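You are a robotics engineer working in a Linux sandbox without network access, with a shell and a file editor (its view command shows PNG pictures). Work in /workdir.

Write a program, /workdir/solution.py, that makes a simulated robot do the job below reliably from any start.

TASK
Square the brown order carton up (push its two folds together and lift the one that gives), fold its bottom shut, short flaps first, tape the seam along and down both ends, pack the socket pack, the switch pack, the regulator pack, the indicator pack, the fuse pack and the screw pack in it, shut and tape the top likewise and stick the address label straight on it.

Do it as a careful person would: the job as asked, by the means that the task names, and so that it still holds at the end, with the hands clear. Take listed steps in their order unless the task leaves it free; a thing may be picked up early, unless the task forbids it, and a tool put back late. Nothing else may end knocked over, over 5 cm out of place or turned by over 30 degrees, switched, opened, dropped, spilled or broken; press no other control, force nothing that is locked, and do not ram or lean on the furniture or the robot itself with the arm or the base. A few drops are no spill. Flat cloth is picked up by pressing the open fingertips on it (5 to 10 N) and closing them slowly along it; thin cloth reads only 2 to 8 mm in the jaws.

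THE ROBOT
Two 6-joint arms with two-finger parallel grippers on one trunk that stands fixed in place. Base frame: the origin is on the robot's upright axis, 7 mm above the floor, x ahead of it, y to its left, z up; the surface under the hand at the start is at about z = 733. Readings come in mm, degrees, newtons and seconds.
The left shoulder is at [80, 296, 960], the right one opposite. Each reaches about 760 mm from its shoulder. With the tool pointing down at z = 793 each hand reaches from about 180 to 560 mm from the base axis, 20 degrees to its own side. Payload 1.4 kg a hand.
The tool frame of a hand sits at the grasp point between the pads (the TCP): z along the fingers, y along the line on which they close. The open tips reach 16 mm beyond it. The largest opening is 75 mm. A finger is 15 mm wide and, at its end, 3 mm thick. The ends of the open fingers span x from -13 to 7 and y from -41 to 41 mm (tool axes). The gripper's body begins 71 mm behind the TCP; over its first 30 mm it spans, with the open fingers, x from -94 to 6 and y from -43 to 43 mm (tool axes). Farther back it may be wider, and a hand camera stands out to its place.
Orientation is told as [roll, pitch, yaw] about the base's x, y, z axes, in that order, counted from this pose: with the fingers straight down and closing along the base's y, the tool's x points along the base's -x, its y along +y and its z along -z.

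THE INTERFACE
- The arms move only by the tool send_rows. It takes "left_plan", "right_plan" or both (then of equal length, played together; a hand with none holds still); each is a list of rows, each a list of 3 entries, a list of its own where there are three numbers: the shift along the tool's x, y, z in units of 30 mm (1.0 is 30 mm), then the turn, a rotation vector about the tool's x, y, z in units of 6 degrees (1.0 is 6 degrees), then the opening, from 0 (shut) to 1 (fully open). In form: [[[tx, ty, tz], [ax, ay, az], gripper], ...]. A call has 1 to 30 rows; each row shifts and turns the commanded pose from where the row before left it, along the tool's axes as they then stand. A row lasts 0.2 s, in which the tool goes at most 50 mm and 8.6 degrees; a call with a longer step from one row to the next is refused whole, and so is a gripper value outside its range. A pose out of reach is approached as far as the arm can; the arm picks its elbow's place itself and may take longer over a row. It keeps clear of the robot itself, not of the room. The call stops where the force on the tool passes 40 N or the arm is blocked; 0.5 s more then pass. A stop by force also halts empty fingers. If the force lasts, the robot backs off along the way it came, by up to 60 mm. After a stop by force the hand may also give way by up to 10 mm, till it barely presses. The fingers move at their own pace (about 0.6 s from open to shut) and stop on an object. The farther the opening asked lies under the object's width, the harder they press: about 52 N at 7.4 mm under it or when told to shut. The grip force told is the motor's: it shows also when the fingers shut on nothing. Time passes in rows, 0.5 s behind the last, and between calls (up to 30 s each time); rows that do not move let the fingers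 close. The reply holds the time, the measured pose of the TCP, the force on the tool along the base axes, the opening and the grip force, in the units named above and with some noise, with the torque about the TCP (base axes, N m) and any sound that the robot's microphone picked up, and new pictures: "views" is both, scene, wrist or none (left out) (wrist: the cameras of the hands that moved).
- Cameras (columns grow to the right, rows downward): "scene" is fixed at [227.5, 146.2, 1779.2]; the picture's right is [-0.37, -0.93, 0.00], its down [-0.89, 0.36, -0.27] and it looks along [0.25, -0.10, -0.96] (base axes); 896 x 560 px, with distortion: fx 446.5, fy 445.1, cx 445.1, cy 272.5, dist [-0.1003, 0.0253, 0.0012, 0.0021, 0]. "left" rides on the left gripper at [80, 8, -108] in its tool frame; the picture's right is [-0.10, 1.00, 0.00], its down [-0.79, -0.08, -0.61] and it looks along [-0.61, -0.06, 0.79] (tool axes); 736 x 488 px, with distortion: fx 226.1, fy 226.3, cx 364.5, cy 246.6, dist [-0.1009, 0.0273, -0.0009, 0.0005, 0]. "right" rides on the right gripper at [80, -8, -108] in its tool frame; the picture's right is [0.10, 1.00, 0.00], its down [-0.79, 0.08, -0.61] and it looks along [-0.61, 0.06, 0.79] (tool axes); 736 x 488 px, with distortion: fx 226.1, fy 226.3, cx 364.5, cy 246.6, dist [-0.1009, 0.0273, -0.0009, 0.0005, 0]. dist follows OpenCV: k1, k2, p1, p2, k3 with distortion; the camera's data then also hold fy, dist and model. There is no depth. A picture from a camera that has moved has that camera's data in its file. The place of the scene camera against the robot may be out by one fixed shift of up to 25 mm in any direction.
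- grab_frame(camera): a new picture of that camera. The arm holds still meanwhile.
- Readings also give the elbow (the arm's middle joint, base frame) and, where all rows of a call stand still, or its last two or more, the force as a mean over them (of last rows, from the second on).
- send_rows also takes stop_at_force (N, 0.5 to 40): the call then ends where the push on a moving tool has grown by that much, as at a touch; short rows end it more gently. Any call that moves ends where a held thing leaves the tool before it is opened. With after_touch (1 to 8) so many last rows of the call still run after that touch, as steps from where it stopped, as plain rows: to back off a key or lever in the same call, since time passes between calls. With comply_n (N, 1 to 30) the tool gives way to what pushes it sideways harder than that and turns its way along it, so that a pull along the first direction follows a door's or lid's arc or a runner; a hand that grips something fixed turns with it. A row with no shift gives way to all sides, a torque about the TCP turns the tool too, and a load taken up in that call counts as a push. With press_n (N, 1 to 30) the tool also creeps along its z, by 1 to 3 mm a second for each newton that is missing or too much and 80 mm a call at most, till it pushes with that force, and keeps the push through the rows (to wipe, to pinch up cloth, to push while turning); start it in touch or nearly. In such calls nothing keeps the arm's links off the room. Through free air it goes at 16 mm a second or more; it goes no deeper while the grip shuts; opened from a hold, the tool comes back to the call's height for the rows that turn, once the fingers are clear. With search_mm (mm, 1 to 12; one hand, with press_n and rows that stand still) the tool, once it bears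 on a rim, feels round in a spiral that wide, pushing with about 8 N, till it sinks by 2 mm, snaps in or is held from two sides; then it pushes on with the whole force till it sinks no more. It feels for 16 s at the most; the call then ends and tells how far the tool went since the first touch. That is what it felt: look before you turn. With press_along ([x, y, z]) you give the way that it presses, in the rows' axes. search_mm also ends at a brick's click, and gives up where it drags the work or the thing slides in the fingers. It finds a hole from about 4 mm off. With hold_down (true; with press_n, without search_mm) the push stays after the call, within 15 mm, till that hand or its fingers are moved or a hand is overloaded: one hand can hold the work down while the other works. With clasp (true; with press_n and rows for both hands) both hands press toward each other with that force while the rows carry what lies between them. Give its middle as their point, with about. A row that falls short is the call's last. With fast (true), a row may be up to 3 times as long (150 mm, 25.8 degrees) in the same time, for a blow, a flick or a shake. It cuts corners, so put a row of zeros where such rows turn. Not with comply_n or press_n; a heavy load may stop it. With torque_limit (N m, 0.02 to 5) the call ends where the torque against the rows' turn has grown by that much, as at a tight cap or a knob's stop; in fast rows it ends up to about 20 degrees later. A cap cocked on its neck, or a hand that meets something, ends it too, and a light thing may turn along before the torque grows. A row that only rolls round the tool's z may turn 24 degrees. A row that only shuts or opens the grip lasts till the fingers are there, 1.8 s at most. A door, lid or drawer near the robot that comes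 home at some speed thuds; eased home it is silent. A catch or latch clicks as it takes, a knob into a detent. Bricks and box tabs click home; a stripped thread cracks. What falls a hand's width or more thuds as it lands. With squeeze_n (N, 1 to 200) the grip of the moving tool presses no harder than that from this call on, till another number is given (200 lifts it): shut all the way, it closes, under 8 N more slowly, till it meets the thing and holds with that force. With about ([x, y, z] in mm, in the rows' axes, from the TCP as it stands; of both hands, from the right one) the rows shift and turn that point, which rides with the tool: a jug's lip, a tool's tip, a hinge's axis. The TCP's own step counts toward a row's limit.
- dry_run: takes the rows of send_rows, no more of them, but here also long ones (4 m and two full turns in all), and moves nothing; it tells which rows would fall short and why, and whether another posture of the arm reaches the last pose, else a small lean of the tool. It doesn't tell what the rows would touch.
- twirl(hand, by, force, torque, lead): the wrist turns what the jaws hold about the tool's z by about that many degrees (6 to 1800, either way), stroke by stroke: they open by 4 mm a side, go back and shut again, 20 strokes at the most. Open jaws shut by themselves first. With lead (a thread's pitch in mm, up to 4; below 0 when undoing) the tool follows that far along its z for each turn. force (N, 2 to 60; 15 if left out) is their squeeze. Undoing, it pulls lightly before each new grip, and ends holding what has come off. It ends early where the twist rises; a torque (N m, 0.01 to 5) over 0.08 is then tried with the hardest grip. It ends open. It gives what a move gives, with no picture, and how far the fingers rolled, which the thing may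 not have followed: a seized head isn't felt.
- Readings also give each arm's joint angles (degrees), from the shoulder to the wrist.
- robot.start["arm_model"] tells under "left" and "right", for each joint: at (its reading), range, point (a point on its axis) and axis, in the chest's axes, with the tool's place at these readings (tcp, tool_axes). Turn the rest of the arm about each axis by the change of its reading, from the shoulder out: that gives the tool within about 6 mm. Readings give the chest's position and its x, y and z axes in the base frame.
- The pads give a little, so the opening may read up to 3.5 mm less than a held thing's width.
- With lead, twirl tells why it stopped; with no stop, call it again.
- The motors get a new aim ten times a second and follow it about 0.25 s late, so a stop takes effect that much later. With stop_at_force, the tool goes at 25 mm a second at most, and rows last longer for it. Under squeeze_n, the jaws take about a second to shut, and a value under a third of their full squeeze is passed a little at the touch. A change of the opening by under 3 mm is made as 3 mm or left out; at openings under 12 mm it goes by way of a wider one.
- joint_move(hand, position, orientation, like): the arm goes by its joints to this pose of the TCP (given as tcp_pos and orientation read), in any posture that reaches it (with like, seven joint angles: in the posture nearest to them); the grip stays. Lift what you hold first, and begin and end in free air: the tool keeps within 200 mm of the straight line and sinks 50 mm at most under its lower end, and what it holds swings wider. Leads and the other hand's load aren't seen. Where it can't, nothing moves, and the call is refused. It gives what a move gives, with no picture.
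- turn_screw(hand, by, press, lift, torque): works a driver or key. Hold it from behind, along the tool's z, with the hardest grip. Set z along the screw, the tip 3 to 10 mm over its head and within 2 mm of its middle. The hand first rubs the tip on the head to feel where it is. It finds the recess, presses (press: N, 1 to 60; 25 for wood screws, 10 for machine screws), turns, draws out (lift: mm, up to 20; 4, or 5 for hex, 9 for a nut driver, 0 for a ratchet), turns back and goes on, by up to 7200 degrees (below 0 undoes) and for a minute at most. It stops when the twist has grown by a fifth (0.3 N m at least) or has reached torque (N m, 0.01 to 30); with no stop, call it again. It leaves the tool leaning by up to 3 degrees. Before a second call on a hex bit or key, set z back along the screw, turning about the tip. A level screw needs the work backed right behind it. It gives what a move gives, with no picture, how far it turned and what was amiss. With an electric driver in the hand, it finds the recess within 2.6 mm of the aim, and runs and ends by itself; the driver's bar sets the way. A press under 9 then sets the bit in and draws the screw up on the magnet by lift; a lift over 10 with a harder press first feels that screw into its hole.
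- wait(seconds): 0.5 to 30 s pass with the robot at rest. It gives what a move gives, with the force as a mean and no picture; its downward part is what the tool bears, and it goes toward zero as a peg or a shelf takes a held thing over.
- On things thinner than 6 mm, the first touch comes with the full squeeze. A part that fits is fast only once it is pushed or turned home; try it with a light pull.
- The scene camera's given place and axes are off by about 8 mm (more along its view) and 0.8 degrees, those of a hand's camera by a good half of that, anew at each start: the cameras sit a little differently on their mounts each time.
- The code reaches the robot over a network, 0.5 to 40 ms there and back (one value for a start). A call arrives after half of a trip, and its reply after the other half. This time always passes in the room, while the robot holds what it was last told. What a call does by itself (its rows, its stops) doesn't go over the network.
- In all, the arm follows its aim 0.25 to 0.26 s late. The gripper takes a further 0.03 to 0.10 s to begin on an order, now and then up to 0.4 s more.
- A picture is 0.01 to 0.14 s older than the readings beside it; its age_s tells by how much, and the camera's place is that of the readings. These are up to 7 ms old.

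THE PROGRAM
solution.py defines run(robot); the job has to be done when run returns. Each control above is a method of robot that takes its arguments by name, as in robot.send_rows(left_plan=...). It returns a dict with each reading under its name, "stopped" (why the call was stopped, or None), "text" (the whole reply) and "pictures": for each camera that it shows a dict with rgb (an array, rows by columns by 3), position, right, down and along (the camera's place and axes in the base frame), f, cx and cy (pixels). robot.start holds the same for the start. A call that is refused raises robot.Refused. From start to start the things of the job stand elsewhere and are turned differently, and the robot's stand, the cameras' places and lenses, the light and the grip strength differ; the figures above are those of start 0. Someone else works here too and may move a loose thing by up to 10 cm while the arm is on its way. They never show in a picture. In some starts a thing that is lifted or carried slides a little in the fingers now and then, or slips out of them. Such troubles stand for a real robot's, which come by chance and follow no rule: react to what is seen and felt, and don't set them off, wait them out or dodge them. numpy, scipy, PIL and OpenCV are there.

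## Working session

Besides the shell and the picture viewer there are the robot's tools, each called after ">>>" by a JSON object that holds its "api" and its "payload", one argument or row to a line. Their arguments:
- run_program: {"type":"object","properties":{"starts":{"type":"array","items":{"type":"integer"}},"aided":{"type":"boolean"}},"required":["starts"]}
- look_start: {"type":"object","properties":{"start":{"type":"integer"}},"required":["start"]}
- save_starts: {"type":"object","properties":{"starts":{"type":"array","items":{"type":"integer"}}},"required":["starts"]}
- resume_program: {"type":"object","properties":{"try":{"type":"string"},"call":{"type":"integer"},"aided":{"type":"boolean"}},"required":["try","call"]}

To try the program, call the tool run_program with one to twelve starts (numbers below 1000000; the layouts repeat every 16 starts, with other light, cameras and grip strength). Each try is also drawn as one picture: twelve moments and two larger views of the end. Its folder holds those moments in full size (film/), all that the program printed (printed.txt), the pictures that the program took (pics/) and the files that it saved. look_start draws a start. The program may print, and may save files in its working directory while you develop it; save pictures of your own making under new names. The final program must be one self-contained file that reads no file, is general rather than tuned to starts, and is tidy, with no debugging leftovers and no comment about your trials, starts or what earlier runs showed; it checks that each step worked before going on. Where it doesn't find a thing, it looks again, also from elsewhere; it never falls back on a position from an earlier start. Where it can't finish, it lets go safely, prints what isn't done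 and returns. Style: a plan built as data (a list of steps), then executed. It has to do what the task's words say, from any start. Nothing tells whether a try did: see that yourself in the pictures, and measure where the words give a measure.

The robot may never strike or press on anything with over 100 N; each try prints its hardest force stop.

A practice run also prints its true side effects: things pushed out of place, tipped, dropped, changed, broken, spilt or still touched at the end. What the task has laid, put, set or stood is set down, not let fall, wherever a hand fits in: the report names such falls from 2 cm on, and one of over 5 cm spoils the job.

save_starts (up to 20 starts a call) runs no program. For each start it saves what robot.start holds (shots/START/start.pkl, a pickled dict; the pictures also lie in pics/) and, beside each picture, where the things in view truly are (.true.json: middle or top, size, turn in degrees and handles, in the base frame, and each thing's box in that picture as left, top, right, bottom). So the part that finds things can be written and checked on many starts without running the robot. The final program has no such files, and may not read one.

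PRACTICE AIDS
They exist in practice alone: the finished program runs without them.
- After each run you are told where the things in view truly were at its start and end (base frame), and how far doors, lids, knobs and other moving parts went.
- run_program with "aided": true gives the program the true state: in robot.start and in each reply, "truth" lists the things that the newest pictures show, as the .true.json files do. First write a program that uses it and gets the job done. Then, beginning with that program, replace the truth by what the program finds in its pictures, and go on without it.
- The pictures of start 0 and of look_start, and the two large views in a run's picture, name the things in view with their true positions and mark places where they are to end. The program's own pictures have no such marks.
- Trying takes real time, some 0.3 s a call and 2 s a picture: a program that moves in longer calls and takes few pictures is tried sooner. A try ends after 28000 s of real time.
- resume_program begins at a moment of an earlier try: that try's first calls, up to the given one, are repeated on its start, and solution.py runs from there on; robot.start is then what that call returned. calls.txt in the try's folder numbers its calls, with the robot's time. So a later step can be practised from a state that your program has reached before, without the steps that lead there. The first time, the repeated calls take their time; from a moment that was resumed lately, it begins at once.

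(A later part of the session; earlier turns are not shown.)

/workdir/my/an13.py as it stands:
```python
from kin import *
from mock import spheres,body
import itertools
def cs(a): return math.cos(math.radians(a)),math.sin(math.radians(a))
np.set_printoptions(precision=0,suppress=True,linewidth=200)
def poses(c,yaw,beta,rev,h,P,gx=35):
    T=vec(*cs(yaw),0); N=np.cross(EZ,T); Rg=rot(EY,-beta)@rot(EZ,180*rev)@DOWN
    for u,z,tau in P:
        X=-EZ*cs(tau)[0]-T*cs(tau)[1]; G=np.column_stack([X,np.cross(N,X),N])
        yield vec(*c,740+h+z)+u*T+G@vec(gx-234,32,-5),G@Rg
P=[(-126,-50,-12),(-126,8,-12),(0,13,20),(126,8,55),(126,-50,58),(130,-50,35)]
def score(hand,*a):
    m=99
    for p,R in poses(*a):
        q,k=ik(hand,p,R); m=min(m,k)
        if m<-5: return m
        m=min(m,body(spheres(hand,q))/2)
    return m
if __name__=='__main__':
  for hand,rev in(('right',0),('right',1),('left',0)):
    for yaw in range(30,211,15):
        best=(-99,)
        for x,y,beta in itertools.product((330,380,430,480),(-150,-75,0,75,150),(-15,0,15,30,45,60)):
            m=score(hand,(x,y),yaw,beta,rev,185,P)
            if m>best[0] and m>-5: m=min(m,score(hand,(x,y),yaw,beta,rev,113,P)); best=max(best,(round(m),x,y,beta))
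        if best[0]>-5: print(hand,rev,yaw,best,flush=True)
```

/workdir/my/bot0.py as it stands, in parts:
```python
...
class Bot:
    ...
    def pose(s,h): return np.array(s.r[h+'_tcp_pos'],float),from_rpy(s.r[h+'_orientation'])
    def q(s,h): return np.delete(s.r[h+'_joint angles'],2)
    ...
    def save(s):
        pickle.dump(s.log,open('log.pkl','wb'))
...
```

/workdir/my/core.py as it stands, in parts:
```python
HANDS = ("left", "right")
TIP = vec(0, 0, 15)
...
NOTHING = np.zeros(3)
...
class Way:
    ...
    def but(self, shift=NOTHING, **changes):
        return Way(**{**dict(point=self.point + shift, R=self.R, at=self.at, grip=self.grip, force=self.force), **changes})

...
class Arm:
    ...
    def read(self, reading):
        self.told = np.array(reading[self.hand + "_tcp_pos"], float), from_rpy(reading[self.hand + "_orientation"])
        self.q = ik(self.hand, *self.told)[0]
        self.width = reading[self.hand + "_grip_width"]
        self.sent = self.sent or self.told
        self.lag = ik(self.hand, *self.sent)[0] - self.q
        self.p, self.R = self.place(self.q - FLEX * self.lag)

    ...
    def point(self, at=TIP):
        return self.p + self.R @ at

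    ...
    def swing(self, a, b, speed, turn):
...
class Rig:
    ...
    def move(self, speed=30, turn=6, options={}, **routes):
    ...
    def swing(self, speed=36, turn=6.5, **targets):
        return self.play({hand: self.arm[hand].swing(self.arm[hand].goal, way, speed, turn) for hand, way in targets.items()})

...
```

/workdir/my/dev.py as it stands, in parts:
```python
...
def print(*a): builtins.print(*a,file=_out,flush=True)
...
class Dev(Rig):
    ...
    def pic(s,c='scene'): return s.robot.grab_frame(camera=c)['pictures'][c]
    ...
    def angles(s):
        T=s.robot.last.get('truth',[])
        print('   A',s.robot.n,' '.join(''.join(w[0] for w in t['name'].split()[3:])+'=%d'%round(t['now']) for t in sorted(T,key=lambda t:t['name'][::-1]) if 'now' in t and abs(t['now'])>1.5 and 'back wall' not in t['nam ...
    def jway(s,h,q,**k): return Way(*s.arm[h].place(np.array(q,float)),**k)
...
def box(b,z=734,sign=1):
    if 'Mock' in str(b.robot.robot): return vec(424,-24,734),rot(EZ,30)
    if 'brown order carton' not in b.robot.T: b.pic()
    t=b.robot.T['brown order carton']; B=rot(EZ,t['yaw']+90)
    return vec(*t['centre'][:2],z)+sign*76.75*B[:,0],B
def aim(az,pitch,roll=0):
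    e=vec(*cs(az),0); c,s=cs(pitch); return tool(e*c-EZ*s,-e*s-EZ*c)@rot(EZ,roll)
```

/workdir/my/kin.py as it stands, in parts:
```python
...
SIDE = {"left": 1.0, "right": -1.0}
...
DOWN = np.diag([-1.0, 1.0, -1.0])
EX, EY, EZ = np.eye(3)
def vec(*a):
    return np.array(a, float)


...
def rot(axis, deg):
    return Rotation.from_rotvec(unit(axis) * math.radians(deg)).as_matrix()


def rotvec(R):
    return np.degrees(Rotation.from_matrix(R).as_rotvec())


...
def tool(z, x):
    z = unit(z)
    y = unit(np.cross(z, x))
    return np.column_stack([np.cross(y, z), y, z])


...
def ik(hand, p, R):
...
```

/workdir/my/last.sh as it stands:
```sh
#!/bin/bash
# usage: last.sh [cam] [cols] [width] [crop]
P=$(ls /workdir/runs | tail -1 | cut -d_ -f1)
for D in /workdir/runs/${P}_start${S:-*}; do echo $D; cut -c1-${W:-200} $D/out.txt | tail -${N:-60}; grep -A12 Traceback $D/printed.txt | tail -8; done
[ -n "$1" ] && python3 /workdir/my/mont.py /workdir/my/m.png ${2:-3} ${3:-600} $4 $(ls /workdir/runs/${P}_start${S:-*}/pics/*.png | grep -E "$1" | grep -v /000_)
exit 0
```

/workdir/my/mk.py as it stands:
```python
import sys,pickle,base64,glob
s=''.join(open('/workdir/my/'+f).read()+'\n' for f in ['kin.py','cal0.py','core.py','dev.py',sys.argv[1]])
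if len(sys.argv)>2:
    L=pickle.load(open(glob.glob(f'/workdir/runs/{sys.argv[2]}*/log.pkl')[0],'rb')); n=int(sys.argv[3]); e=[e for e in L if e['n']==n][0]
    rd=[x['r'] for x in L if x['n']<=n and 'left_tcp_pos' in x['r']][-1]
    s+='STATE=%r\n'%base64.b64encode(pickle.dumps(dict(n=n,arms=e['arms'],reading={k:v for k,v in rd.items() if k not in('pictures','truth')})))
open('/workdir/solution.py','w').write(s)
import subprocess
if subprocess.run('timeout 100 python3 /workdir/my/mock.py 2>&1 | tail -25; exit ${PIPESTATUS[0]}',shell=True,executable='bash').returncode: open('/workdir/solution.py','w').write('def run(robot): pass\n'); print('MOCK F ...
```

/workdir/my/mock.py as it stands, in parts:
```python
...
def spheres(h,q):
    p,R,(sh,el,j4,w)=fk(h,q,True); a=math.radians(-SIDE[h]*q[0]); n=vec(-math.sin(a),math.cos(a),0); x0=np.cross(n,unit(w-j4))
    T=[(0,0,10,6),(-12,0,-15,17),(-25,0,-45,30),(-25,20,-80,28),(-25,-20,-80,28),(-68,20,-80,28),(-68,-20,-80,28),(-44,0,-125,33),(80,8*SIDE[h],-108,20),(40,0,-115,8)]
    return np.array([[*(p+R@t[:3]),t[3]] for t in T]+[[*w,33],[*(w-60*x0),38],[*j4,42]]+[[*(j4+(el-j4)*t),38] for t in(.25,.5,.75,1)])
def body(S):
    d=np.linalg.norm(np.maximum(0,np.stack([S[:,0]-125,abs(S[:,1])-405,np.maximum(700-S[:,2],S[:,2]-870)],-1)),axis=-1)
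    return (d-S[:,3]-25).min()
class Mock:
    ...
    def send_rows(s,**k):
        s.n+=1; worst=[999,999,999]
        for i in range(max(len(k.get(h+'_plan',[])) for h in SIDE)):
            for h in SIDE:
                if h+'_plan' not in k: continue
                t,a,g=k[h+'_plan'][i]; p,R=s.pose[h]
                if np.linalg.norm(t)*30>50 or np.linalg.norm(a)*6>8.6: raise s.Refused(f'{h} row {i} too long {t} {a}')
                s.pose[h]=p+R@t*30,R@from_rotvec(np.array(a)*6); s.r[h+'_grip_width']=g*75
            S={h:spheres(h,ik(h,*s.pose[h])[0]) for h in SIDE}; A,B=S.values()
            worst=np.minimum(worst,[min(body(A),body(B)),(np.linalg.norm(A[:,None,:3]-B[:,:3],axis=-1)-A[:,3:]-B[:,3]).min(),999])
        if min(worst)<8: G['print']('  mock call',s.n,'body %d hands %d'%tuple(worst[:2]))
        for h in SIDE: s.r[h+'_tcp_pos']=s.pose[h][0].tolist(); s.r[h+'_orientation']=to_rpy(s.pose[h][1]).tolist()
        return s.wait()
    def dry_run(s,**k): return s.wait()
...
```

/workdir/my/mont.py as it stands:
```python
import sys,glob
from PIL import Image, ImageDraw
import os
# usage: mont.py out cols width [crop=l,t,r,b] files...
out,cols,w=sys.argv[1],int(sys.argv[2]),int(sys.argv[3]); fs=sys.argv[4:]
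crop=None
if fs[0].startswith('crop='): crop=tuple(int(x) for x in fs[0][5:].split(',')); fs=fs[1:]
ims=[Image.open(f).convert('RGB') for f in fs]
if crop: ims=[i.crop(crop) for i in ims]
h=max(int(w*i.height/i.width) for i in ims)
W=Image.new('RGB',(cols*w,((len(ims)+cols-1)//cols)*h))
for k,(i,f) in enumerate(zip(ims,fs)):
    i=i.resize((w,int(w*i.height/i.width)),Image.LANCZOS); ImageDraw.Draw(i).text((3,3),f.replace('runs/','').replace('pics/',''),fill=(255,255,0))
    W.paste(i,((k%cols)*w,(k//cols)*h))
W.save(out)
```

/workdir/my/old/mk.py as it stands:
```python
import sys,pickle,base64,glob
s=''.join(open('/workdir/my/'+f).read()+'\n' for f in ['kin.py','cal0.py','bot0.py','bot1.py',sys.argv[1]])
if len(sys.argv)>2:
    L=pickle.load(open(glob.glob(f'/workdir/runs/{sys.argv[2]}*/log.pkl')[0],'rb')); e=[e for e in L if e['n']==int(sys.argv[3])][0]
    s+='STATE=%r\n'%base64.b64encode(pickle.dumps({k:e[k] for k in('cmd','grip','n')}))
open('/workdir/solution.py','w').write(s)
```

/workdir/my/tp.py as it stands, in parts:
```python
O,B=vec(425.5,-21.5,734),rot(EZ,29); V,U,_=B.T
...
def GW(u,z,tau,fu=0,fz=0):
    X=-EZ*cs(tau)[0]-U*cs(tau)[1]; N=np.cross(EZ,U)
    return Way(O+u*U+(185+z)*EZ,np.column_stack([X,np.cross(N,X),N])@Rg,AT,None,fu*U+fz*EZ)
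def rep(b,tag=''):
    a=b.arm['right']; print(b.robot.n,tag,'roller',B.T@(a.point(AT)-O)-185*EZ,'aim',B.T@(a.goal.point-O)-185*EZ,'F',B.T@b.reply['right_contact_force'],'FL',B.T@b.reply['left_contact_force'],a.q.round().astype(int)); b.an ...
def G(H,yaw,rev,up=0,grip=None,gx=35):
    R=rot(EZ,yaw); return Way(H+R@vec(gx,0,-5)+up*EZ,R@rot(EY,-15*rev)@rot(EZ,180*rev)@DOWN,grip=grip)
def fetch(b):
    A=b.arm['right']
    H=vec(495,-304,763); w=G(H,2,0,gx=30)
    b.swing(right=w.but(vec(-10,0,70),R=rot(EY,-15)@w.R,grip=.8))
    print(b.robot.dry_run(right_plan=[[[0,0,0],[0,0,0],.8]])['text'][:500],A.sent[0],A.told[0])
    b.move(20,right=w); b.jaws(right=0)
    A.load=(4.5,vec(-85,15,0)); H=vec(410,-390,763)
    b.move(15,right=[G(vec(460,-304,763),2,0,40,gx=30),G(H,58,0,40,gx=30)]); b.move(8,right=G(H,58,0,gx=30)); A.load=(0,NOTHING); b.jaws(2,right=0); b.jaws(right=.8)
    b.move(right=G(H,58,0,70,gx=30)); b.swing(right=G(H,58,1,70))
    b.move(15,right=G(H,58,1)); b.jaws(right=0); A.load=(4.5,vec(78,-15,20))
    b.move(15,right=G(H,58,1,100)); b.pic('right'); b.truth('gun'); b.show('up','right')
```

View /workdir/my/m.png

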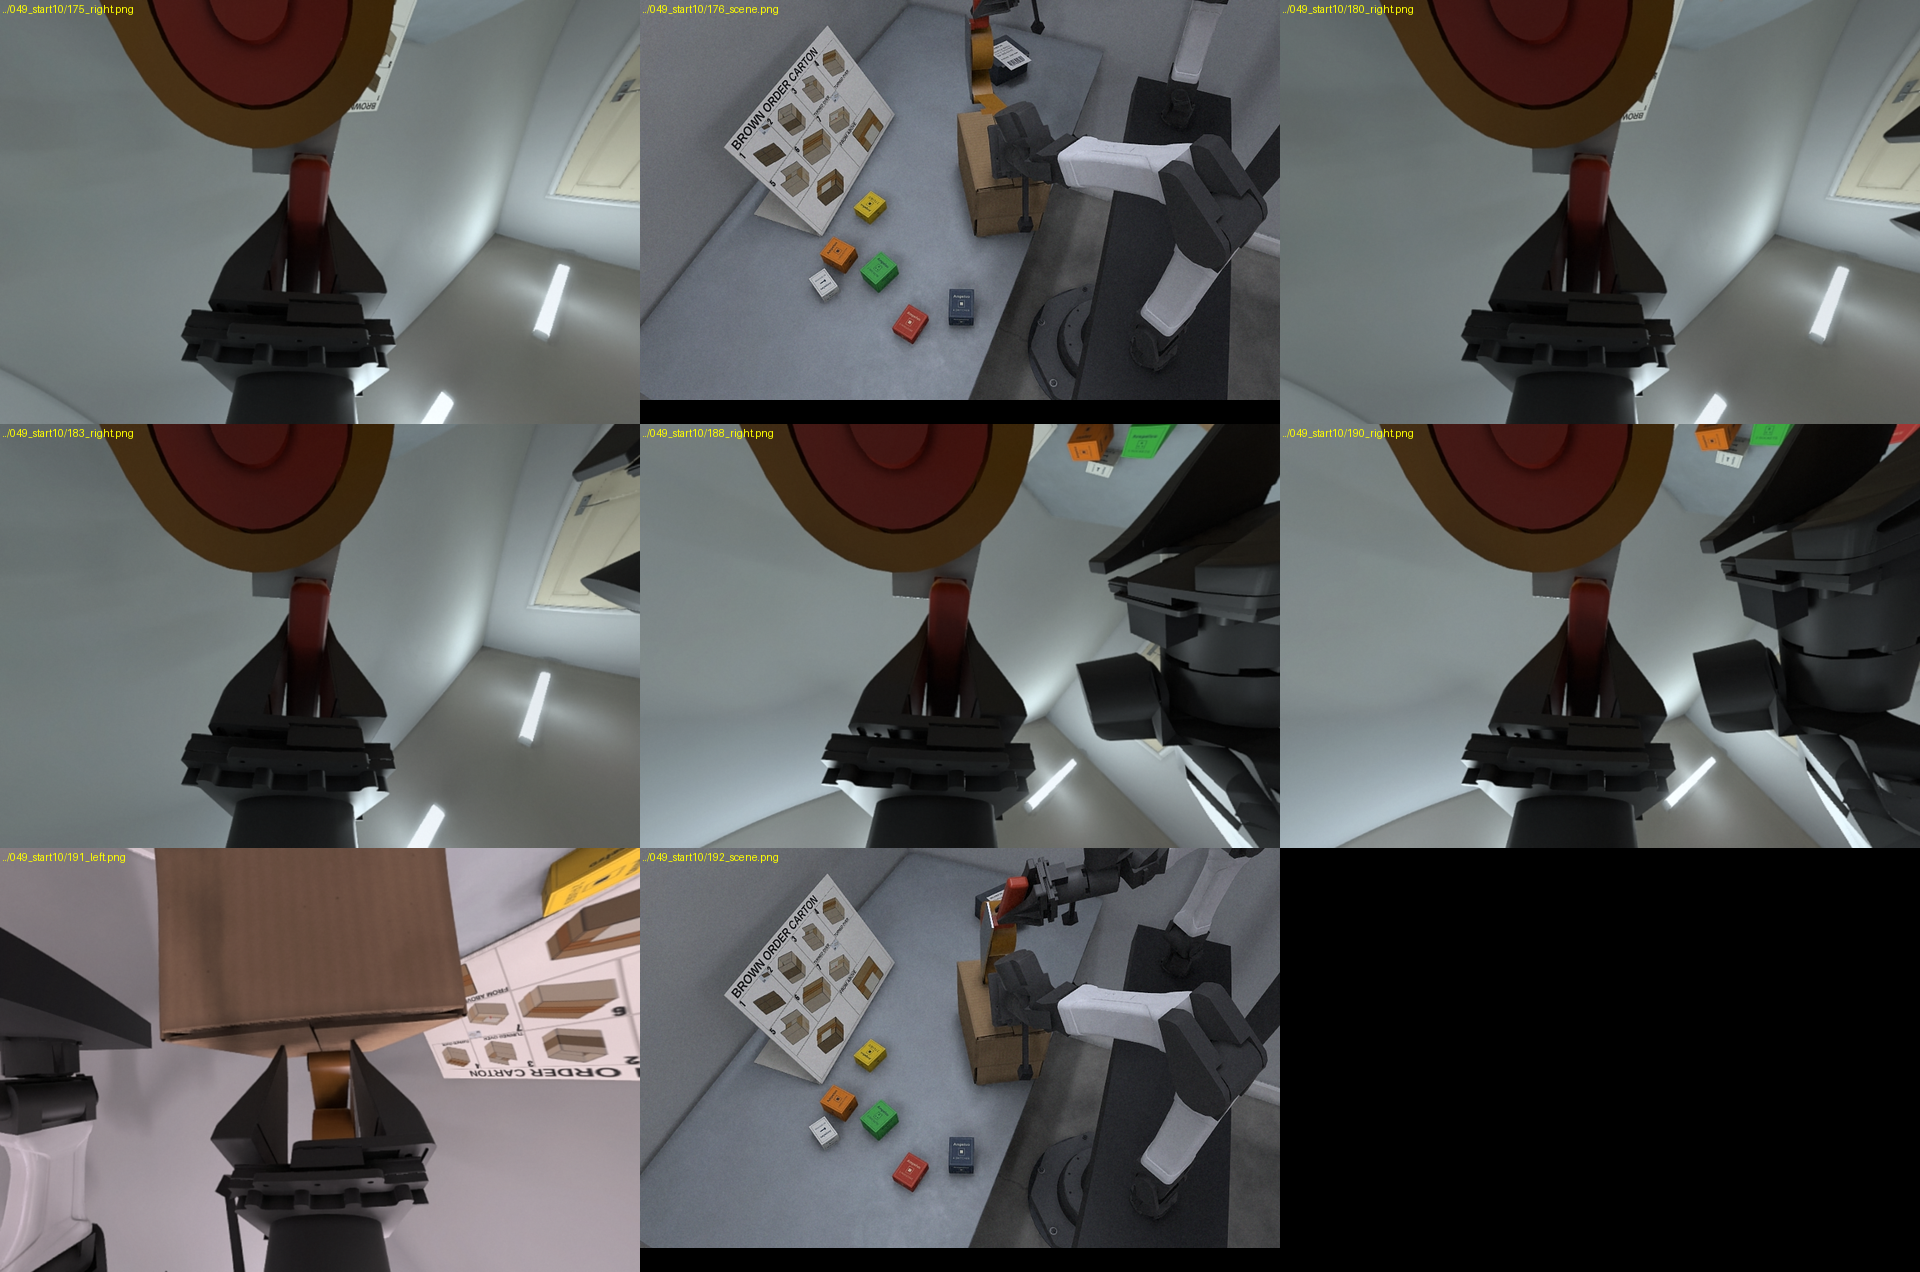

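```bash
cd /workdir/my; ls ../runs/049*/film | tr '\n' ' '; python3 - <<'E'
from PIL import Image
import glob
def c(f,box,w=600): im=Image.open(glob.glob(f)[0]).convert('RGB').crop(box); return im.resize((w,int(w*im.height/im.width)),Image.LANCZOS)
ims=[c('../runs/045*/pics/171_right.png',(360,50,600,230)),c('../runs/049*/pics/176_scene.png',(400,60,560,180)),c('../runs/049*/pics/192_scene.png',(400,90,560,210)),c('../runs/049*/pics/191_left.png',(300,210,460,330)),c('../runs/045*/pics/175_scene.png',(370,80,530,200)),c('../start0/pics/000_scene.png',(530,160,650,250))]
m=Image.new('RGB',(1800,900))
for i,im in enumerate(ims): m.paste(im,(i%3*600,i//3*450))
m.point(lambda v:int(255*(v/255)**.7)).save('m.png')
E
```

```text
00_223s.png 01_236s.png 02_236s.png 03_249s.png 04_249s.png 05_259s.png 06_259s.png 07_275s.png 08_275s.png 09_277s.png 10_277s.png 11_277s.png 
```

View /workdir/my/m.png

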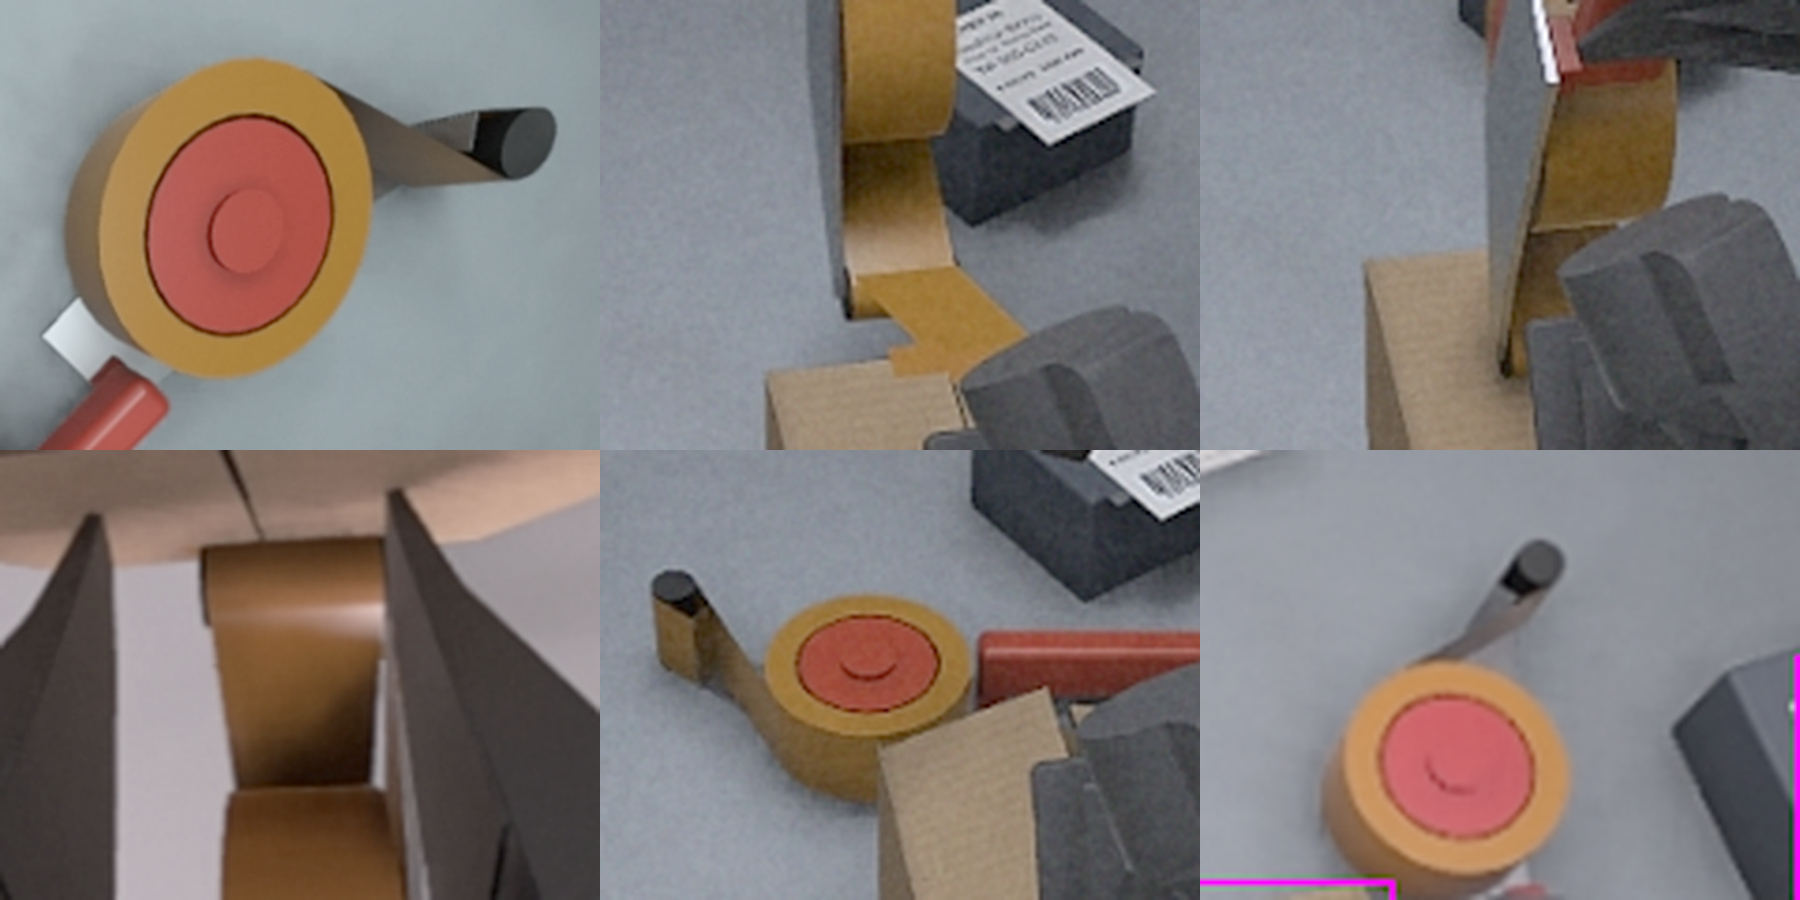

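View /workdir/runs/049_start10/film.png

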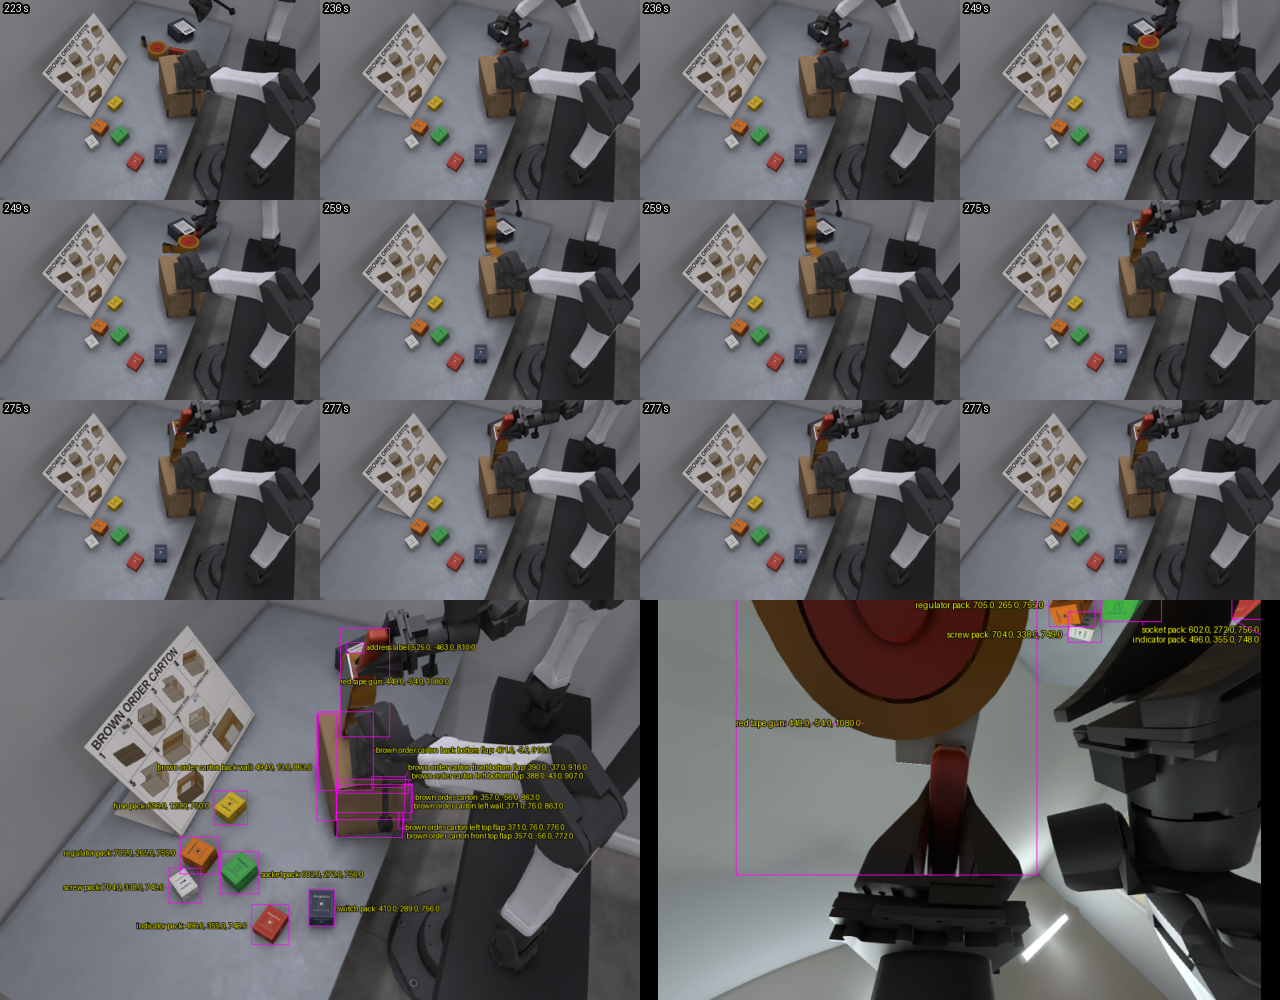

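```bash
cd /workdir/my; python3 - <<'E'
s=open('mock.py').read()
s=s.replace("A,B=S.values()\n","A,B=S.values()\n            if G.get('GUNIN'): p,R=s.pose['right']; B=np.vstack([B]+[[*(p+R@G['Rg'].T@(vec(*g[:3])-(35,0,-8))),g[3]] for g in((-45,0,0,18),(-10,0,0,18),(105,5,0,35),(145,5,0,35),(105,45,0,35),(145,45,0,35),(190,-15,-15,18),(234,-32,-15,16),(234,-32,15,16))])\n")
open('mock.py','w').write(s)
s=open('tp.py').read()
s=s.replace("""a=b.arm['right']; print(b.robot.n,tag,'roller',B.T@(a.point(AT)-O)-185*EZ,'aim',B.T@(a.goal.point-O)-185*EZ,'F',B.T@b.reply['right_contact_force'],'FL',B.T@b.reply['left_contact_force'],a.q.round().astype(int)); b.angles()""",
"""a=b.arm['right']; T=b.robot.T; print(b.robot.n,tag,B.T@(a.point(AT)-O)-185*EZ,'F',B.T@b.reply['right_contact_force'],[T[k]['now'] for k in T if k.endswith(('front bottom flap','back bottom flap'))],T['brown order carton']['centre'] if 'brown order carton' in T else '')""")
open('tp.py','w').write(s)
E
cat tp.py - > e24.py <<'E'
GUNIN=1
def main(b):
    b.swing(25,4,right=GW(-260,0,-12)); b.move(15,right=[GW(-170,-50,-12),GW(-135,-50,-12)])
    def go(*ws):
        for w in ws: b.move(4,2,right=GW(*w)); rep(b,w)
    go((-126.5,-50,-12,1),(-126.5,-50,-12,2),(-126.5,-50,-12,3),(-126.5,-30,-12,3,1),(-126.5,-12,-12,2,1),(-126.5,-2,-12,1.5,0),(-124,5,-12,1,-1),(-120,11,-12,.5,-2),(-113,13,-12,.3,-4),(-100,13,-12,.3,-6),(-90,13,-12,.3,-6))
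    go(*[(-90+i*10,13,-12+i*5,.3,-6) for i in range(1,7)])
    L=b.arm['left']; Hs=lambda z,f=0,u=40:Way(O+u*U+55*V+(187+z)*EZ,aim(-92,40),(5,0,15),0,-f*EZ)
    b.move(10,left=[L.goal.but(force=NOTHING),L.goal.but(25*EZ+20*U,force=NOTHING,grip=0)]); rep(b,'left off'); b.pic('left')
    b.move(10,left=[Hs(25,0,70),Hs(15),Hs(0),Hs(0,12)]); rep(b,'left side')
    go((0,13,28,.3,-6),(40,13,42,.3,-6),(80,13,52,.3,-6),(105,13,55,.3,-4),(113,13,55,0,-2),(122,9,56,-.3,-1),(126.5,0,57,-1,-.5),(126.5,-15,58,-2,-.5),(126.5,-35,58,-3,-.5),(126.5,-50,58,-3,-.5))
    b.pic(); b.pic('left')
    go((126.5,-50,52,-2),(126.5,-50,46,-2),(126.5,-50,40,-2),(130,-50,40),(145,-50,40),(165,-40,40)); b.pic(); b.pic('left')
E
python3 mk.py e24.py 049 138
```

```text
  mock call 24 body 208 hands -17
  mock call 25 body 179 hands -54
  mock call 26 body 176 hands -44
  mock call 27 body 178 hands -36
  mock call 28 body 182 hands -33
  mock call 29 body 176 hands -23
  mock call 30 body 159 hands -17
  mock call 31 body 142 hands -10
  mock call 32 body 127 hands -3
  mock call 33 body 141 hands -17
  mock call 34 body 152 hands -24
  mock call 35 body 162 hands -27
  mock call 36 body 160 hands -35
  mock call 37 body 156 hands -41
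  mock call 38 body 157 hands -45
```

```bash
cd /workdir/my; cat > an16.py <<'E'
from an13 import *
GS=((-45,0,0,18),(-10,0,0,18),(105,5,0,35),(145,5,0,35),(105,45,0,35),(145,45,0,35),(190,-15,-15,18),(234,-32,-15,16),(234,-32,15,16))
def aim(az,pitch,roll=0):
    e=vec(*cs(az),0); c,s=cs(pitch); return tool(e*c-EZ*s,-e*s-EZ*c)@rot(EZ,roll)
def rs(c,yaw,beta,h,P):
    Rg=rot(EY,-beta)@rot(EZ,180)@DOWN; out=[];m=99
    for p,R in poses(c,yaw+90,beta,1,h,P):
        q,k=ik('right',p,R); S=spheres('right',q); m=min(m,k,body(S)/2)
        out.append(np.vstack([S]+[[*(p+R@Rg.T@(vec(*g[:3])-(35,0,-8))),g[3]] for g in GS]))
    return np.array(out),m
def clr(A,Bs): return (np.linalg.norm(A[:,None,None,:3]-Bs[...,:3],axis=-1)-A[:,3,None,None]-Bs[...,3])
if __name__=='__main__':
  P2=[(113,13,55),(126,0,56),(126,-45,57),(130,-45,40)]
  for yaw in(15,30,45,60):
    for c in((400,-100),(440,-100),(400,-30),(440,-30),(440,40),(480,40)):
      res=[]
      for h in(185,113):
        beta=max((15,30),key=lambda b:min(score('right',c,yaw+90,b,1,k,P) for k in(185,113)))
        Bs,m=rs(c,yaw,beta,h,P2); V,U,_=rot(EZ,yaw).T; best=(-99,)
        for az,pitch,roll,u in itertools.product(range(-135,-14,15),(15,30,45,60),(0,-60,60),(30,70)):
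            R=aim(az,pitch,roll); q,k=ik('left',vec(*c,742+h)+u*U+58*V-15*R[:,2],R)
            if k>5: best=max(best,(round(clr(spheres('left',q),Bs).min()),az,pitch,roll,u))
        res+=[round(score('right',c,yaw+90,beta,1,h,P)),best]
      print(yaw,c,beta,*res)
E
python3 an16.py
```

```text
15 (400, -100) 15 15 (-34, -105, 15, 0, 70) 15 (-2, -105, 30, 0, 70)
15 (440, -100) 15 18 (-36, -30, 45, 60, 70) 18 (-18, -45, 60, 60, 30)
15 (400, -30) 15 -14 (-24, -15, 60, 0, 70) 9 (10, -75, 60, 0, 30)
15 (440, -30) 15 -16 (-28, -15, 60, 0, 70) 6 (4, -45, 60, 60, 30)
15 (440, 40) 15 -82 (-12, -60, 60, 60, 30) -62 (14, -75, 60, 0, 30)
15 (480, 40) 15 -88 (-17, -15, 45, 0, 30) -69 (7, -45, 60, 60, 30)
30 (400, -100) 30 16 (6, -105, 15, 0, 70) 14 (34, -105, 15, 0, 70)
30 (440, -100) 15 27 (-7, -75, 45, 0, 70) 27 (22, -90, 30, -60, 70)
30 (400, -30) 15 21 (-4, -90, 60, 0, 70) 13 (37, -105, 30, -60, 70)
30 (440, -30) 15 25 (-14, -75, 45, 0, 70) 25 (22, -90, 30, -60, 70)
30 (440, 40) 15 2 (-20, -90, 15, 0, 70) 24 (20, -90, 30, 0, 30)
30 (480, 40) 15 -3 (-33, -75, 60, -60, 70) 18 (1, -30, 60, 60, 30)
45 (400, -100) 30 21 (70, -105, 15, -60, 30) 10 (73, -105, 45, -60, 30)
45 (440, -100) 15 35 (59, -105, 15, -60, 30) 14 (68, -105, 15, -60, 30)
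45 (400, -30) 30 21 (52, -105, 15, -60, 30) 10 (73, -105, 30, -60, 30)
45 (440, -30) 30 15 (44, -105, 15, -60, 30) 15 (56, -90, 15, -60, 30)
45 (440, 40) 15 35 (16, -90, 15, 0, 70) 14 (54, -90, 15, -60, 30)
45 (480, 40) 15 39 (3, -90, 15, 0, 70) 27 (38, -90, 30, 0, 30)
60 (400, -100) 15 25 (75, -105, 15, -60, 30) 2 (76, -120, 15, 0, 30)
60 (440, -100) 15 12 (75, -105, 15, -60, 30) 10 (75, -105, 15, -60, 30)
60 (400, -30) 15 32 (75, -105, 15, -60, 30) 2 (75, -105, 15, -60, 30)
60 (440, -30) 15 20 (75, -105, 15, -60, 30) 10 (75, -105, 15, -60, 30)
60 (440, 40) 15 17 (73, -90, 15, -60, 30) 10 (74, -105, 60, -60, 30)
60 (480, 40) 15 -17 (59, -90, 15, -60, 30) 15 (73, -90, 45, -60, 30)
```

```bash
cd /workdir/my; sed -i '1s/.*/O,B=vec(430,-25,734),rot(EZ,46); V,U,_=B.T/' tp.py; python3 - <<'E'
s=open('e24.py').read(); s=s[s.index("    b.swing(25,4,right=GW(-260"):]
s=s.replace("aim(-92,40)","aim(-95,35)")
head='''def main(b):
    global O,B,V,U,GUNIN
    def Y(y,z=160,off=0,f=0):
        return {h:Way(vec(425.5,-21.5,734)+vec(4.5,-3.5,0)*(y>30)+(81.75+off)*v+z*EZ,aim(k,15),TIP,0,-f*v) for h,k in zip(HANDS,(-95,50)) for v in [SIDE[h]*rot(EZ,y)@EX]}
    b.move(**Y(29,230,30)); b.move(**Y(29,160,20)); b.move(6,**Y(29)); b.move(**Y(29,f=3)); b.move(6,3,**Y(46,f=3)); b.move(**Y(46)); b.move(**Y(46,off=25)); b.move(**Y(46,260,off=35)); b.angles()
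    if 'Mock' not in str(b.robot.robot): O,B=box(b); V,U,_=B.T; O=O-3*U
    print(O,rotvec(B))
    Hd=lambda z,g,f,u=70:Way(O+u*U+(185+z)*EZ,aim(-44,35),(5,0,15),g,-f*EZ)
    b.swing(right=b.jway('right',[0,10,90,60,90,0])); b.move(left=Hd(85,1,0))
    b.move(6,left=[Hd(*k) for k in((35,1,0),(22,.8,4),(10,.7,8),(0,.65,13))]); b.angles()
    fetch(b); GUNIN=1
'''
t=open('tp.py').read().replace("    print(b.robot.dry_run(right_plan=[[[0,0,0],[0,0,0],.8]])['text'][:500],A.sent[0],A.told[0])\n",""); open('tp.py','w').write(t)
open('e25.py','w').write(t+head+s.replace("b.swing(25,4,right=GW(-260,0,-12))","b.swing(25,4,right=b.jway('right',[-30,10,90,10,60,0])); b.swing(25,4,right=GW(-200,0,-12))"))
E
python3 mk.py e25.py 044 119
```

```text
  mock call 48 body 199 hands 6
  mock call 49 body 168 hands -5
  mock call 50 body 163 hands -5
  mock call 51 body 165 hands 1
  mock call 52 body 168 hands 0
  mock call 53 body 154 hands 2
  mock call 58 body 134 hands 6
  mock call 59 body 146 hands 1
  mock call 60 body 149 hands 3
  mock call 61 body 142 hands 4
  mock call 62 body 143 hands 2
```

```bash
cd /workdir/my; sed -i 's/aim(-95,35)/aim(-102,30)/; s/u\*U+55\*V/u*U+60*V/' e25.py; python3 mk.py e25.py 044 119
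```

```text
  mock call 51 body 165 hands 5
  mock call 52 body 168 hands 3
  mock call 62 body 143 hands 3
```

>>> {"api": "resume_program", "payload": {
  "try": "044_start10",
  "call": 119,
  "aided": true
}}

```text
start 10: the program ran to its end; ended at 338 s after 68 calls; force stops 0; side effects: do carton back bottom is still touched; do gun is still touched; do carton front bottom is still touched; picture: runs/050_start10/film.png
truly, at the start (base frame, mm): brown order carton middle [489.0, 69.0, 736.0], turned -88.0 degrees; socket pack middle [602.0, 272.0, 756.0], turned 158.0 degrees; brown order carton inside top [442.0, 67.0, 813.0], turned -88.0 degrees; switch pack middle [410.0, 289.0, 756.0], turned -162.0 degrees; regulator pack middle [705.0, 265.0, 755.0], turned -99.0 degrees; indicator pack middle [496.0, 355.0, 748.0], turned 168.0 degrees; fuse pack middle [696.0, 123.0, 750.0], turned -18.0 degrees; screw pack middle [704.0, 338.0, 749.0], turned 59.0 degrees; address label middle [525.0, -463.0, 810.0], turned -125.0 degrees; brown order carton back bottom flap middle [404.0, -84.0, 745.0], turned to 0.0 degrees (shut 90.0, open 0.0); brown order carton front bottom flap middle [397.0, 65.0, 736.0], turned to 0.0 degrees (shut 90.0, open 0.0); brown order carton right bottom flap middle [409.0, -119.0, 739.0], turned to -0.0 degrees (shut 90.0, open 0.0); brown order carton left bottom flap middle [400.0, 101.0, 743.0], turned to 0.0 degrees (shut 90.0, open 0.0); brown order carton back wall middle [495.0, -81.0, 745.0], turned to 178.0 degrees (shut 90.0, open 0.0); brown order carton left wall middle [487.0, 104.0, 743.0], turned to 2.0 degrees (shut 90.0, open 0.0); brown order carton back top flap middle [586.0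, -77.0, 745.0], turned to 0.0 degrees (shut 90.0, open 0.0)
truly, at the end (base frame, mm): brown order carton middle [371.0, 63.0, 863.0], turned -75.0 degrees; socket pack middle [602.0, 272.0, 756.0], turned 158.0 degrees; switch pack middle [410.0, 289.0, 756.0], turned -162.0 degrees; regulator pack middle [705.0, 265.0, 755.0], turned -99.0 degrees; indicator pack middle [496.0, 355.0, 748.0], turned 168.0 degrees; fuse pack middle [696.0, 123.0, 750.0], turned -18.0 degrees; screw pack middle [704.0, 338.0, 749.0], turned 59.0 degrees; address label middle [525.0, -463.0, 810.0], turned -125.0 degrees; brown order carton front bottom flap middle [401.0, 71.0, 939.0], turned to 53.5 degrees (shut 90.0, open 0.0); brown order carton back bottom flap middle [486.0, 88.0, 926.0], turned to 75.3 degrees (shut 90.0, open 0.0); red tape gun middle [272.0, 123.0, 1018.0], turned -49.0 degrees; brown order carton left bottom flap middle [425.0, 151.0, 907.0], turned to 98.8 degrees (shut 90.0, open 0.0); brown order carton back wall middle [521.0, 97.0, 863.0], turned to 92.6 degrees (shut 90.0, open 0.0); brown order carton right wall middle [476.0, -28.0, 863.0], turned to 87.4 degrees (shut 90.0, open 0.0); brown order carton left wall middle [417.0, 188.0, 863.0], turned to 87.4 degrees (shut 90.0, open 0.0); brown order carton front top flap middle [372.0, 63.0, 772.0], turned to 0.4 degrees (shut 90.0, open 0.0)
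truly, parts that move: brown order carton back bottom flap turns from 90 (shut) to 0 (open) degrees: 0 at the start, 0 to 90.6 on the way, 75.3 at the end; brown order carton front bottom flap turns from 90 (shut) to 0 (open) degrees: 0 at the start, 0 to 90.6 on the way, 53.5 at the end; brown order carton right bottom flap turns from 90 (shut) to 0 (open) degrees: -0 at the start, -0 to 101.6 on the way, 95.6 at the end; brown order carton left bottom flap turns from 90 (shut) to 0 (open) degrees: 0 at the start, 0 to 101.6 on the way, 98.8 at the end; brown order carton back wall turns from 90 (shut) to 0 (open) degrees: 178 at the start, 91.8 to 178 on the way, 92.6 at the end; brown order carton left wall turns from 90 (shut) to 0 (open) degrees: 2 at the start, 2 to 88.2 on the way, 87.4 at the end; brown order carton back top flap turns from 90 (shut) to 0 (open) degrees: 0 at the start, -0.6 to 2.8 on the way, 0.7 at the end; brown order carton right wall turns from 90 (shut) to 0 (open) degrees: 87.4 at the start, 87.4 to 88.2 on the way, 87.4 at the end
```

```bash
cd /workdir/my; N=80 ./last.sh '(1[89]|2.)._' 3 600
```

```text
/workdir/runs/050_start10
   A 127 lw=87 rw=87 bbf=53 lbf=99 fbf=53 [([376.0, -79.0, 863.0], -44.0, 90)]
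[431.5 -25.9 734. ] [ 0.  0. 46.]
   A 130 lw=87 bbf=90 lbf=99 fbf=90 [([375.0, -80.0, 863.0], -43.0, 90)]
   T red tape gun centre [444.0, -296.0, 865.0] yaw 58.0 tilt 1 handles [[409.0, -385.0, 865.0]]
143 up r [ 427.6 -359.   857.6] err [-1.   1.3 -0.4] [ 0.4  0.5 -0.1] F [ 0.1  1.5 -4.9] q [-21  26 105  50  74  99] g 21.8
148 (-126.5, -50, -12, 1) [   0.  -126.5  -52.1] F [ 1.6 -3.4 -3.8] [90.5, 90.5] [375.0, -80.0, 863.0]
149 (-126.5, -50, -12, 2) [  -0.  -127.   -51.8] F [-0.5 -1.8 -4.5] [90.5, 90.5] [375.0, -80.0, 863.0]
  >> 150 ['heard: rip']
150 (-126.5, -50, -12, 3) [   0.1 -127.5  -51.3] F [ 0.7 -4.2 -3.4] [90.5, 90.5] [375.0, -80.0, 863.0]
151 (-126.5, -30, -12, 3, 1) [   0.4 -127.9  -27.7] F [-0.1 -2.8 -5.1] [90.5, 90.5] [375.0, -80.0, 863.0]
152 (-126.5, -12, -12, 2, 1) [   1.9 -127.5   -7.9] F [ 0.7 -3.3 -4.5] [90.5, 90.5] [375.0, -80.0, 863.0]
153 (-126.5, -2, -12, 1.5, 0) [   0.8 -126.5    1.2] F [-0.5 -0.2 -5.1] [90.5, 90.5] [375.0, -80.0, 863.0]
154 (-124, 5, -12, 1, -1) [   0.5 -124.4    4.3] F [-1.5  0.2 -4.5] [90.5, 90.5] [375.0, -80.0, 863.0]
155 (-120, 11, -12, 0.5, -2) [  -1.2 -124.1    4.3] F [ 2.6 -3.4 -3.1] [90.5, 90.5] [375.0, -80.0, 863.0]
156 (-113, 13, -12, 0.3, -4) [  -7.1 -126.1   -6.8] F [ 0.8 -4.2 -2.7] [90.5, 90.5] [375.0, -80.0, 863.0]
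157 (-100, 13, -12, 0.3, -6) [ -12.  -126.5  -23.1] F [ 1.3 -4.2 -3.6] [90.5, 90.5] [375.0, -80.0, 863.0]
158 (-90, 13, -12, 0.3, -6) [ -13.2 -126.8  -23.9] F [ 1.5 -5.7 -3.2] [90.5, 90.5] [375.0, -80.0, 863.0]
159 (-80, 13, -7, 0.3, -6) [ -16.6 -126.4  -22.9] F [ 2.4 -5.8 -3.1] [90.5, 90.5] [375.0, -80.0, 864.0]
  >> 160 ['heard: rip']
160 (-70, 13, -2, 0.3, -6) [ -18.5 -124.4  -18.7] F [ 0.9 -5.8 -3.6] [90.5, 90.5] [374.0, -79.0, 865.0]
161 (-60, 13, 3, 0.3, -6) [ -21.8 -120.1  -14.7] F [ 1.2 -6.9 -2.3] [90.5, 90.5] [370.0, -76.0, 867.0]
  >> 162 ['heard: rip']
162 (-50, 13, 8, 0.3, -6) [ -36.2 -103.8  -21.1] F [ 3.1 -7.2 -1.6] [90.5, 90.5] [346.0, -66.0, 865.0]
163 (-40, 13, 13, 0.3, -6) [-42.8 -98.5 -17.7] F [-0.5 -6.7 -2.7] [90.5, 90.5] [343.0, -64.0, 867.0]
164 (-30, 13, 18, 0.3, -6) [-44.  -92.5  -8.8] F [ 2.3 -8.7 -1.5] [90.5, 90.5] [339.0, -61.0, 869.0]
  >> 165 ['heard: rip']
165 left off [-39.  -20.5 -27.1] F [ 0.8 -0.6 -3.5] [54.9, 53.4] [293.0, -7.0, 863.0]
167 left side [-40.6 -23.9 -27.1] F [ 0.2 -2.1 -2.3] [75.0, 53.5] [371.0, 63.0, 863.0]
  >> 168 ['heard: snap']
168 (0, 13, 28, 0.3, -6) [-58.  -22.3 -27.1] F [-2.9 -2.7 -1.6] [75.0, 53.5] [371.0, 63.0, 863.0]
169 (40, 13, 42, 0.3, -6) [-70.3 -10.9 -13.2] F [-4.1 -4.2 -1. ] [75.1, 53.5] [371.0, 63.0, 863.0]
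170 (80, 13, 52, 0.3, -6) [ -6.  101.3 -28.5] F [-0.1 -0.4 -3.3] [75.1, 53.5] [371.0, 63.0, 863.0]
171 (105, 13, 55, 0.3, -4) [ -1.4 122.8 -15.5] F [-1.9 -2.  -5.5] [75.2, 53.5] [371.0, 63.0, 863.0]
172 (113, 13, 55, 0, -2) [ -3.1 120.7  -1.7] F [-2.7 -2.7 -4.8] [75.2, 53.5] [371.0, 63.0, 863.0]
173 (122, 9, 56, -0.3, -1) [-11.3 114.2   6.7] F [-2.7 -3.1 -5.1] [75.2, 53.5] [371.0, 63.0, 863.0]
174 (126.5, 0, 57, -1, -0.5) [-11.5 116.4   4.2] F [ 0.4 -0.4 -4.2] [75.2, 53.5] [371.0, 63.0, 863.0]
175 (126.5, -15, 58, -2, -0.5) [-11.4 112.2  -8.3] F [-0.3 -1.1 -4.1] [75.2, 53.5] [371.0, 63.0, 863.0]
176 (126.5, -35, 58, -3, -0.5) [-16.8 105.3 -27. ] F [-1.6 -1.4 -3.4] [75.2, 53.5] [371.0, 63.0, 863.0]
177 (126.5, -50, 58, -3, -0.5) [-18.  103.8 -40.4] F [-0.4 -0.8 -3.7] [75.2, 53.5] [371.0, 63.0, 863.0]
180 (126.5, -50, 52, -2) [-10.7 104.7 -44.4] F [ 1.8  1.2 -4.7] [75.3, 53.5] [371.0, 63.0, 863.0]
181 (126.5, -50, 46, -2) [-10.4 103.5 -43.8] F [ 2.1  0.3 -4.7] [75.3, 53.5] [371.0, 63.0, 863.0]
182 (126.5, -50, 40, -2) [ -9.3 103.8 -44.1] F [ 2.1  1.4 -3.9] [75.3, 53.5] [371.0, 63.0, 863.0]
183 (130, -50, 40) [ -3.7 126.6 -49.3] F [-0.5 -1.5 -4.2] [75.3, 53.5] [371.0, 63.0, 863.0]
184 (145, -50, 40) [  2.4 144.6 -46.5] F [-1.9 -1.6 -5.4] [75.3, 53.5] [371.0, 63.0, 863.0]
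185 (165, -40, 40) [ -1.1 162.8 -36.7] F [-2.  -2.6 -5.1] [75.3, 53.5] [371.0, 63.0, 863.0]
```

```bash
cd /workdir/my; sed -i '1s/.*/O,B=vec(431,-26,734),rot(EZ,46.5); V,U,_=B.T/' tp.py; cat tp.py - > e26.py <<'E'
GUNIN=1
def main(b):
    def go(*ws):
        for w in ws: b.move(4,2,right=GW(*w)); rep(b,w)
    at=lambda:B.T@(b.arm['right'].point(AT)-O)-185*EZ
    go((-126.5,-8,-12,3,1),(-126,4,-12,2,1),(-120,13,-12,.5,1),(-113,17,-12,0,0),(-104,15,-12,0,0))
    if at()[1]<-113: return
    go((-104,13,-12,0,-3),(-100,13,-12,0,-6))
    go(*[(-95+i*10,13,-12+i*5,0,-6) for i in range(1,7)])
    if abs(at()[2]-13)>8 and 'Mock' not in str(b.robot.robot): return
    L=b.arm['left']; Hs=lambda z,f=0,u=40:Way(O+u*U+60*V+(187+z)*EZ,aim(-102,30),(5,0,15),0,-f*EZ)
    b.move(10,left=[L.goal.but(force=NOTHING),L.goal.but(25*EZ+20*U,force=NOTHING,grip=0)]); rep(b,'left off'); b.pic('left')
    b.move(10,left=[Hs(25,0,70),Hs(15),Hs(0),Hs(0,12)]); rep(b,'left side')
    go((0,13,28,0,-6),(40,13,42,0,-6),(80,13,52,0,-6),(103,13,55,0,-5),(110,13,55,0,-2),(120,13,55,0,-.5),(131,6,56,0,0),(131,-6,57,0,0),(126.5,-8,58,-3,0),(126.5,-30,58,-3,-.5),(126.5,-50,58,-3,-.5))
    b.pic(); b.pic('left')
    go((126.5,-50,52,-2),(126.5,-50,46,-2),(126.5,-50,40,-2),(130,-50,40),(145,-50,40),(165,-40,40)); b.pic(); b.pic('left')
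E
python3 mk.py e26.py 050 151
```

```text
(no output)
```

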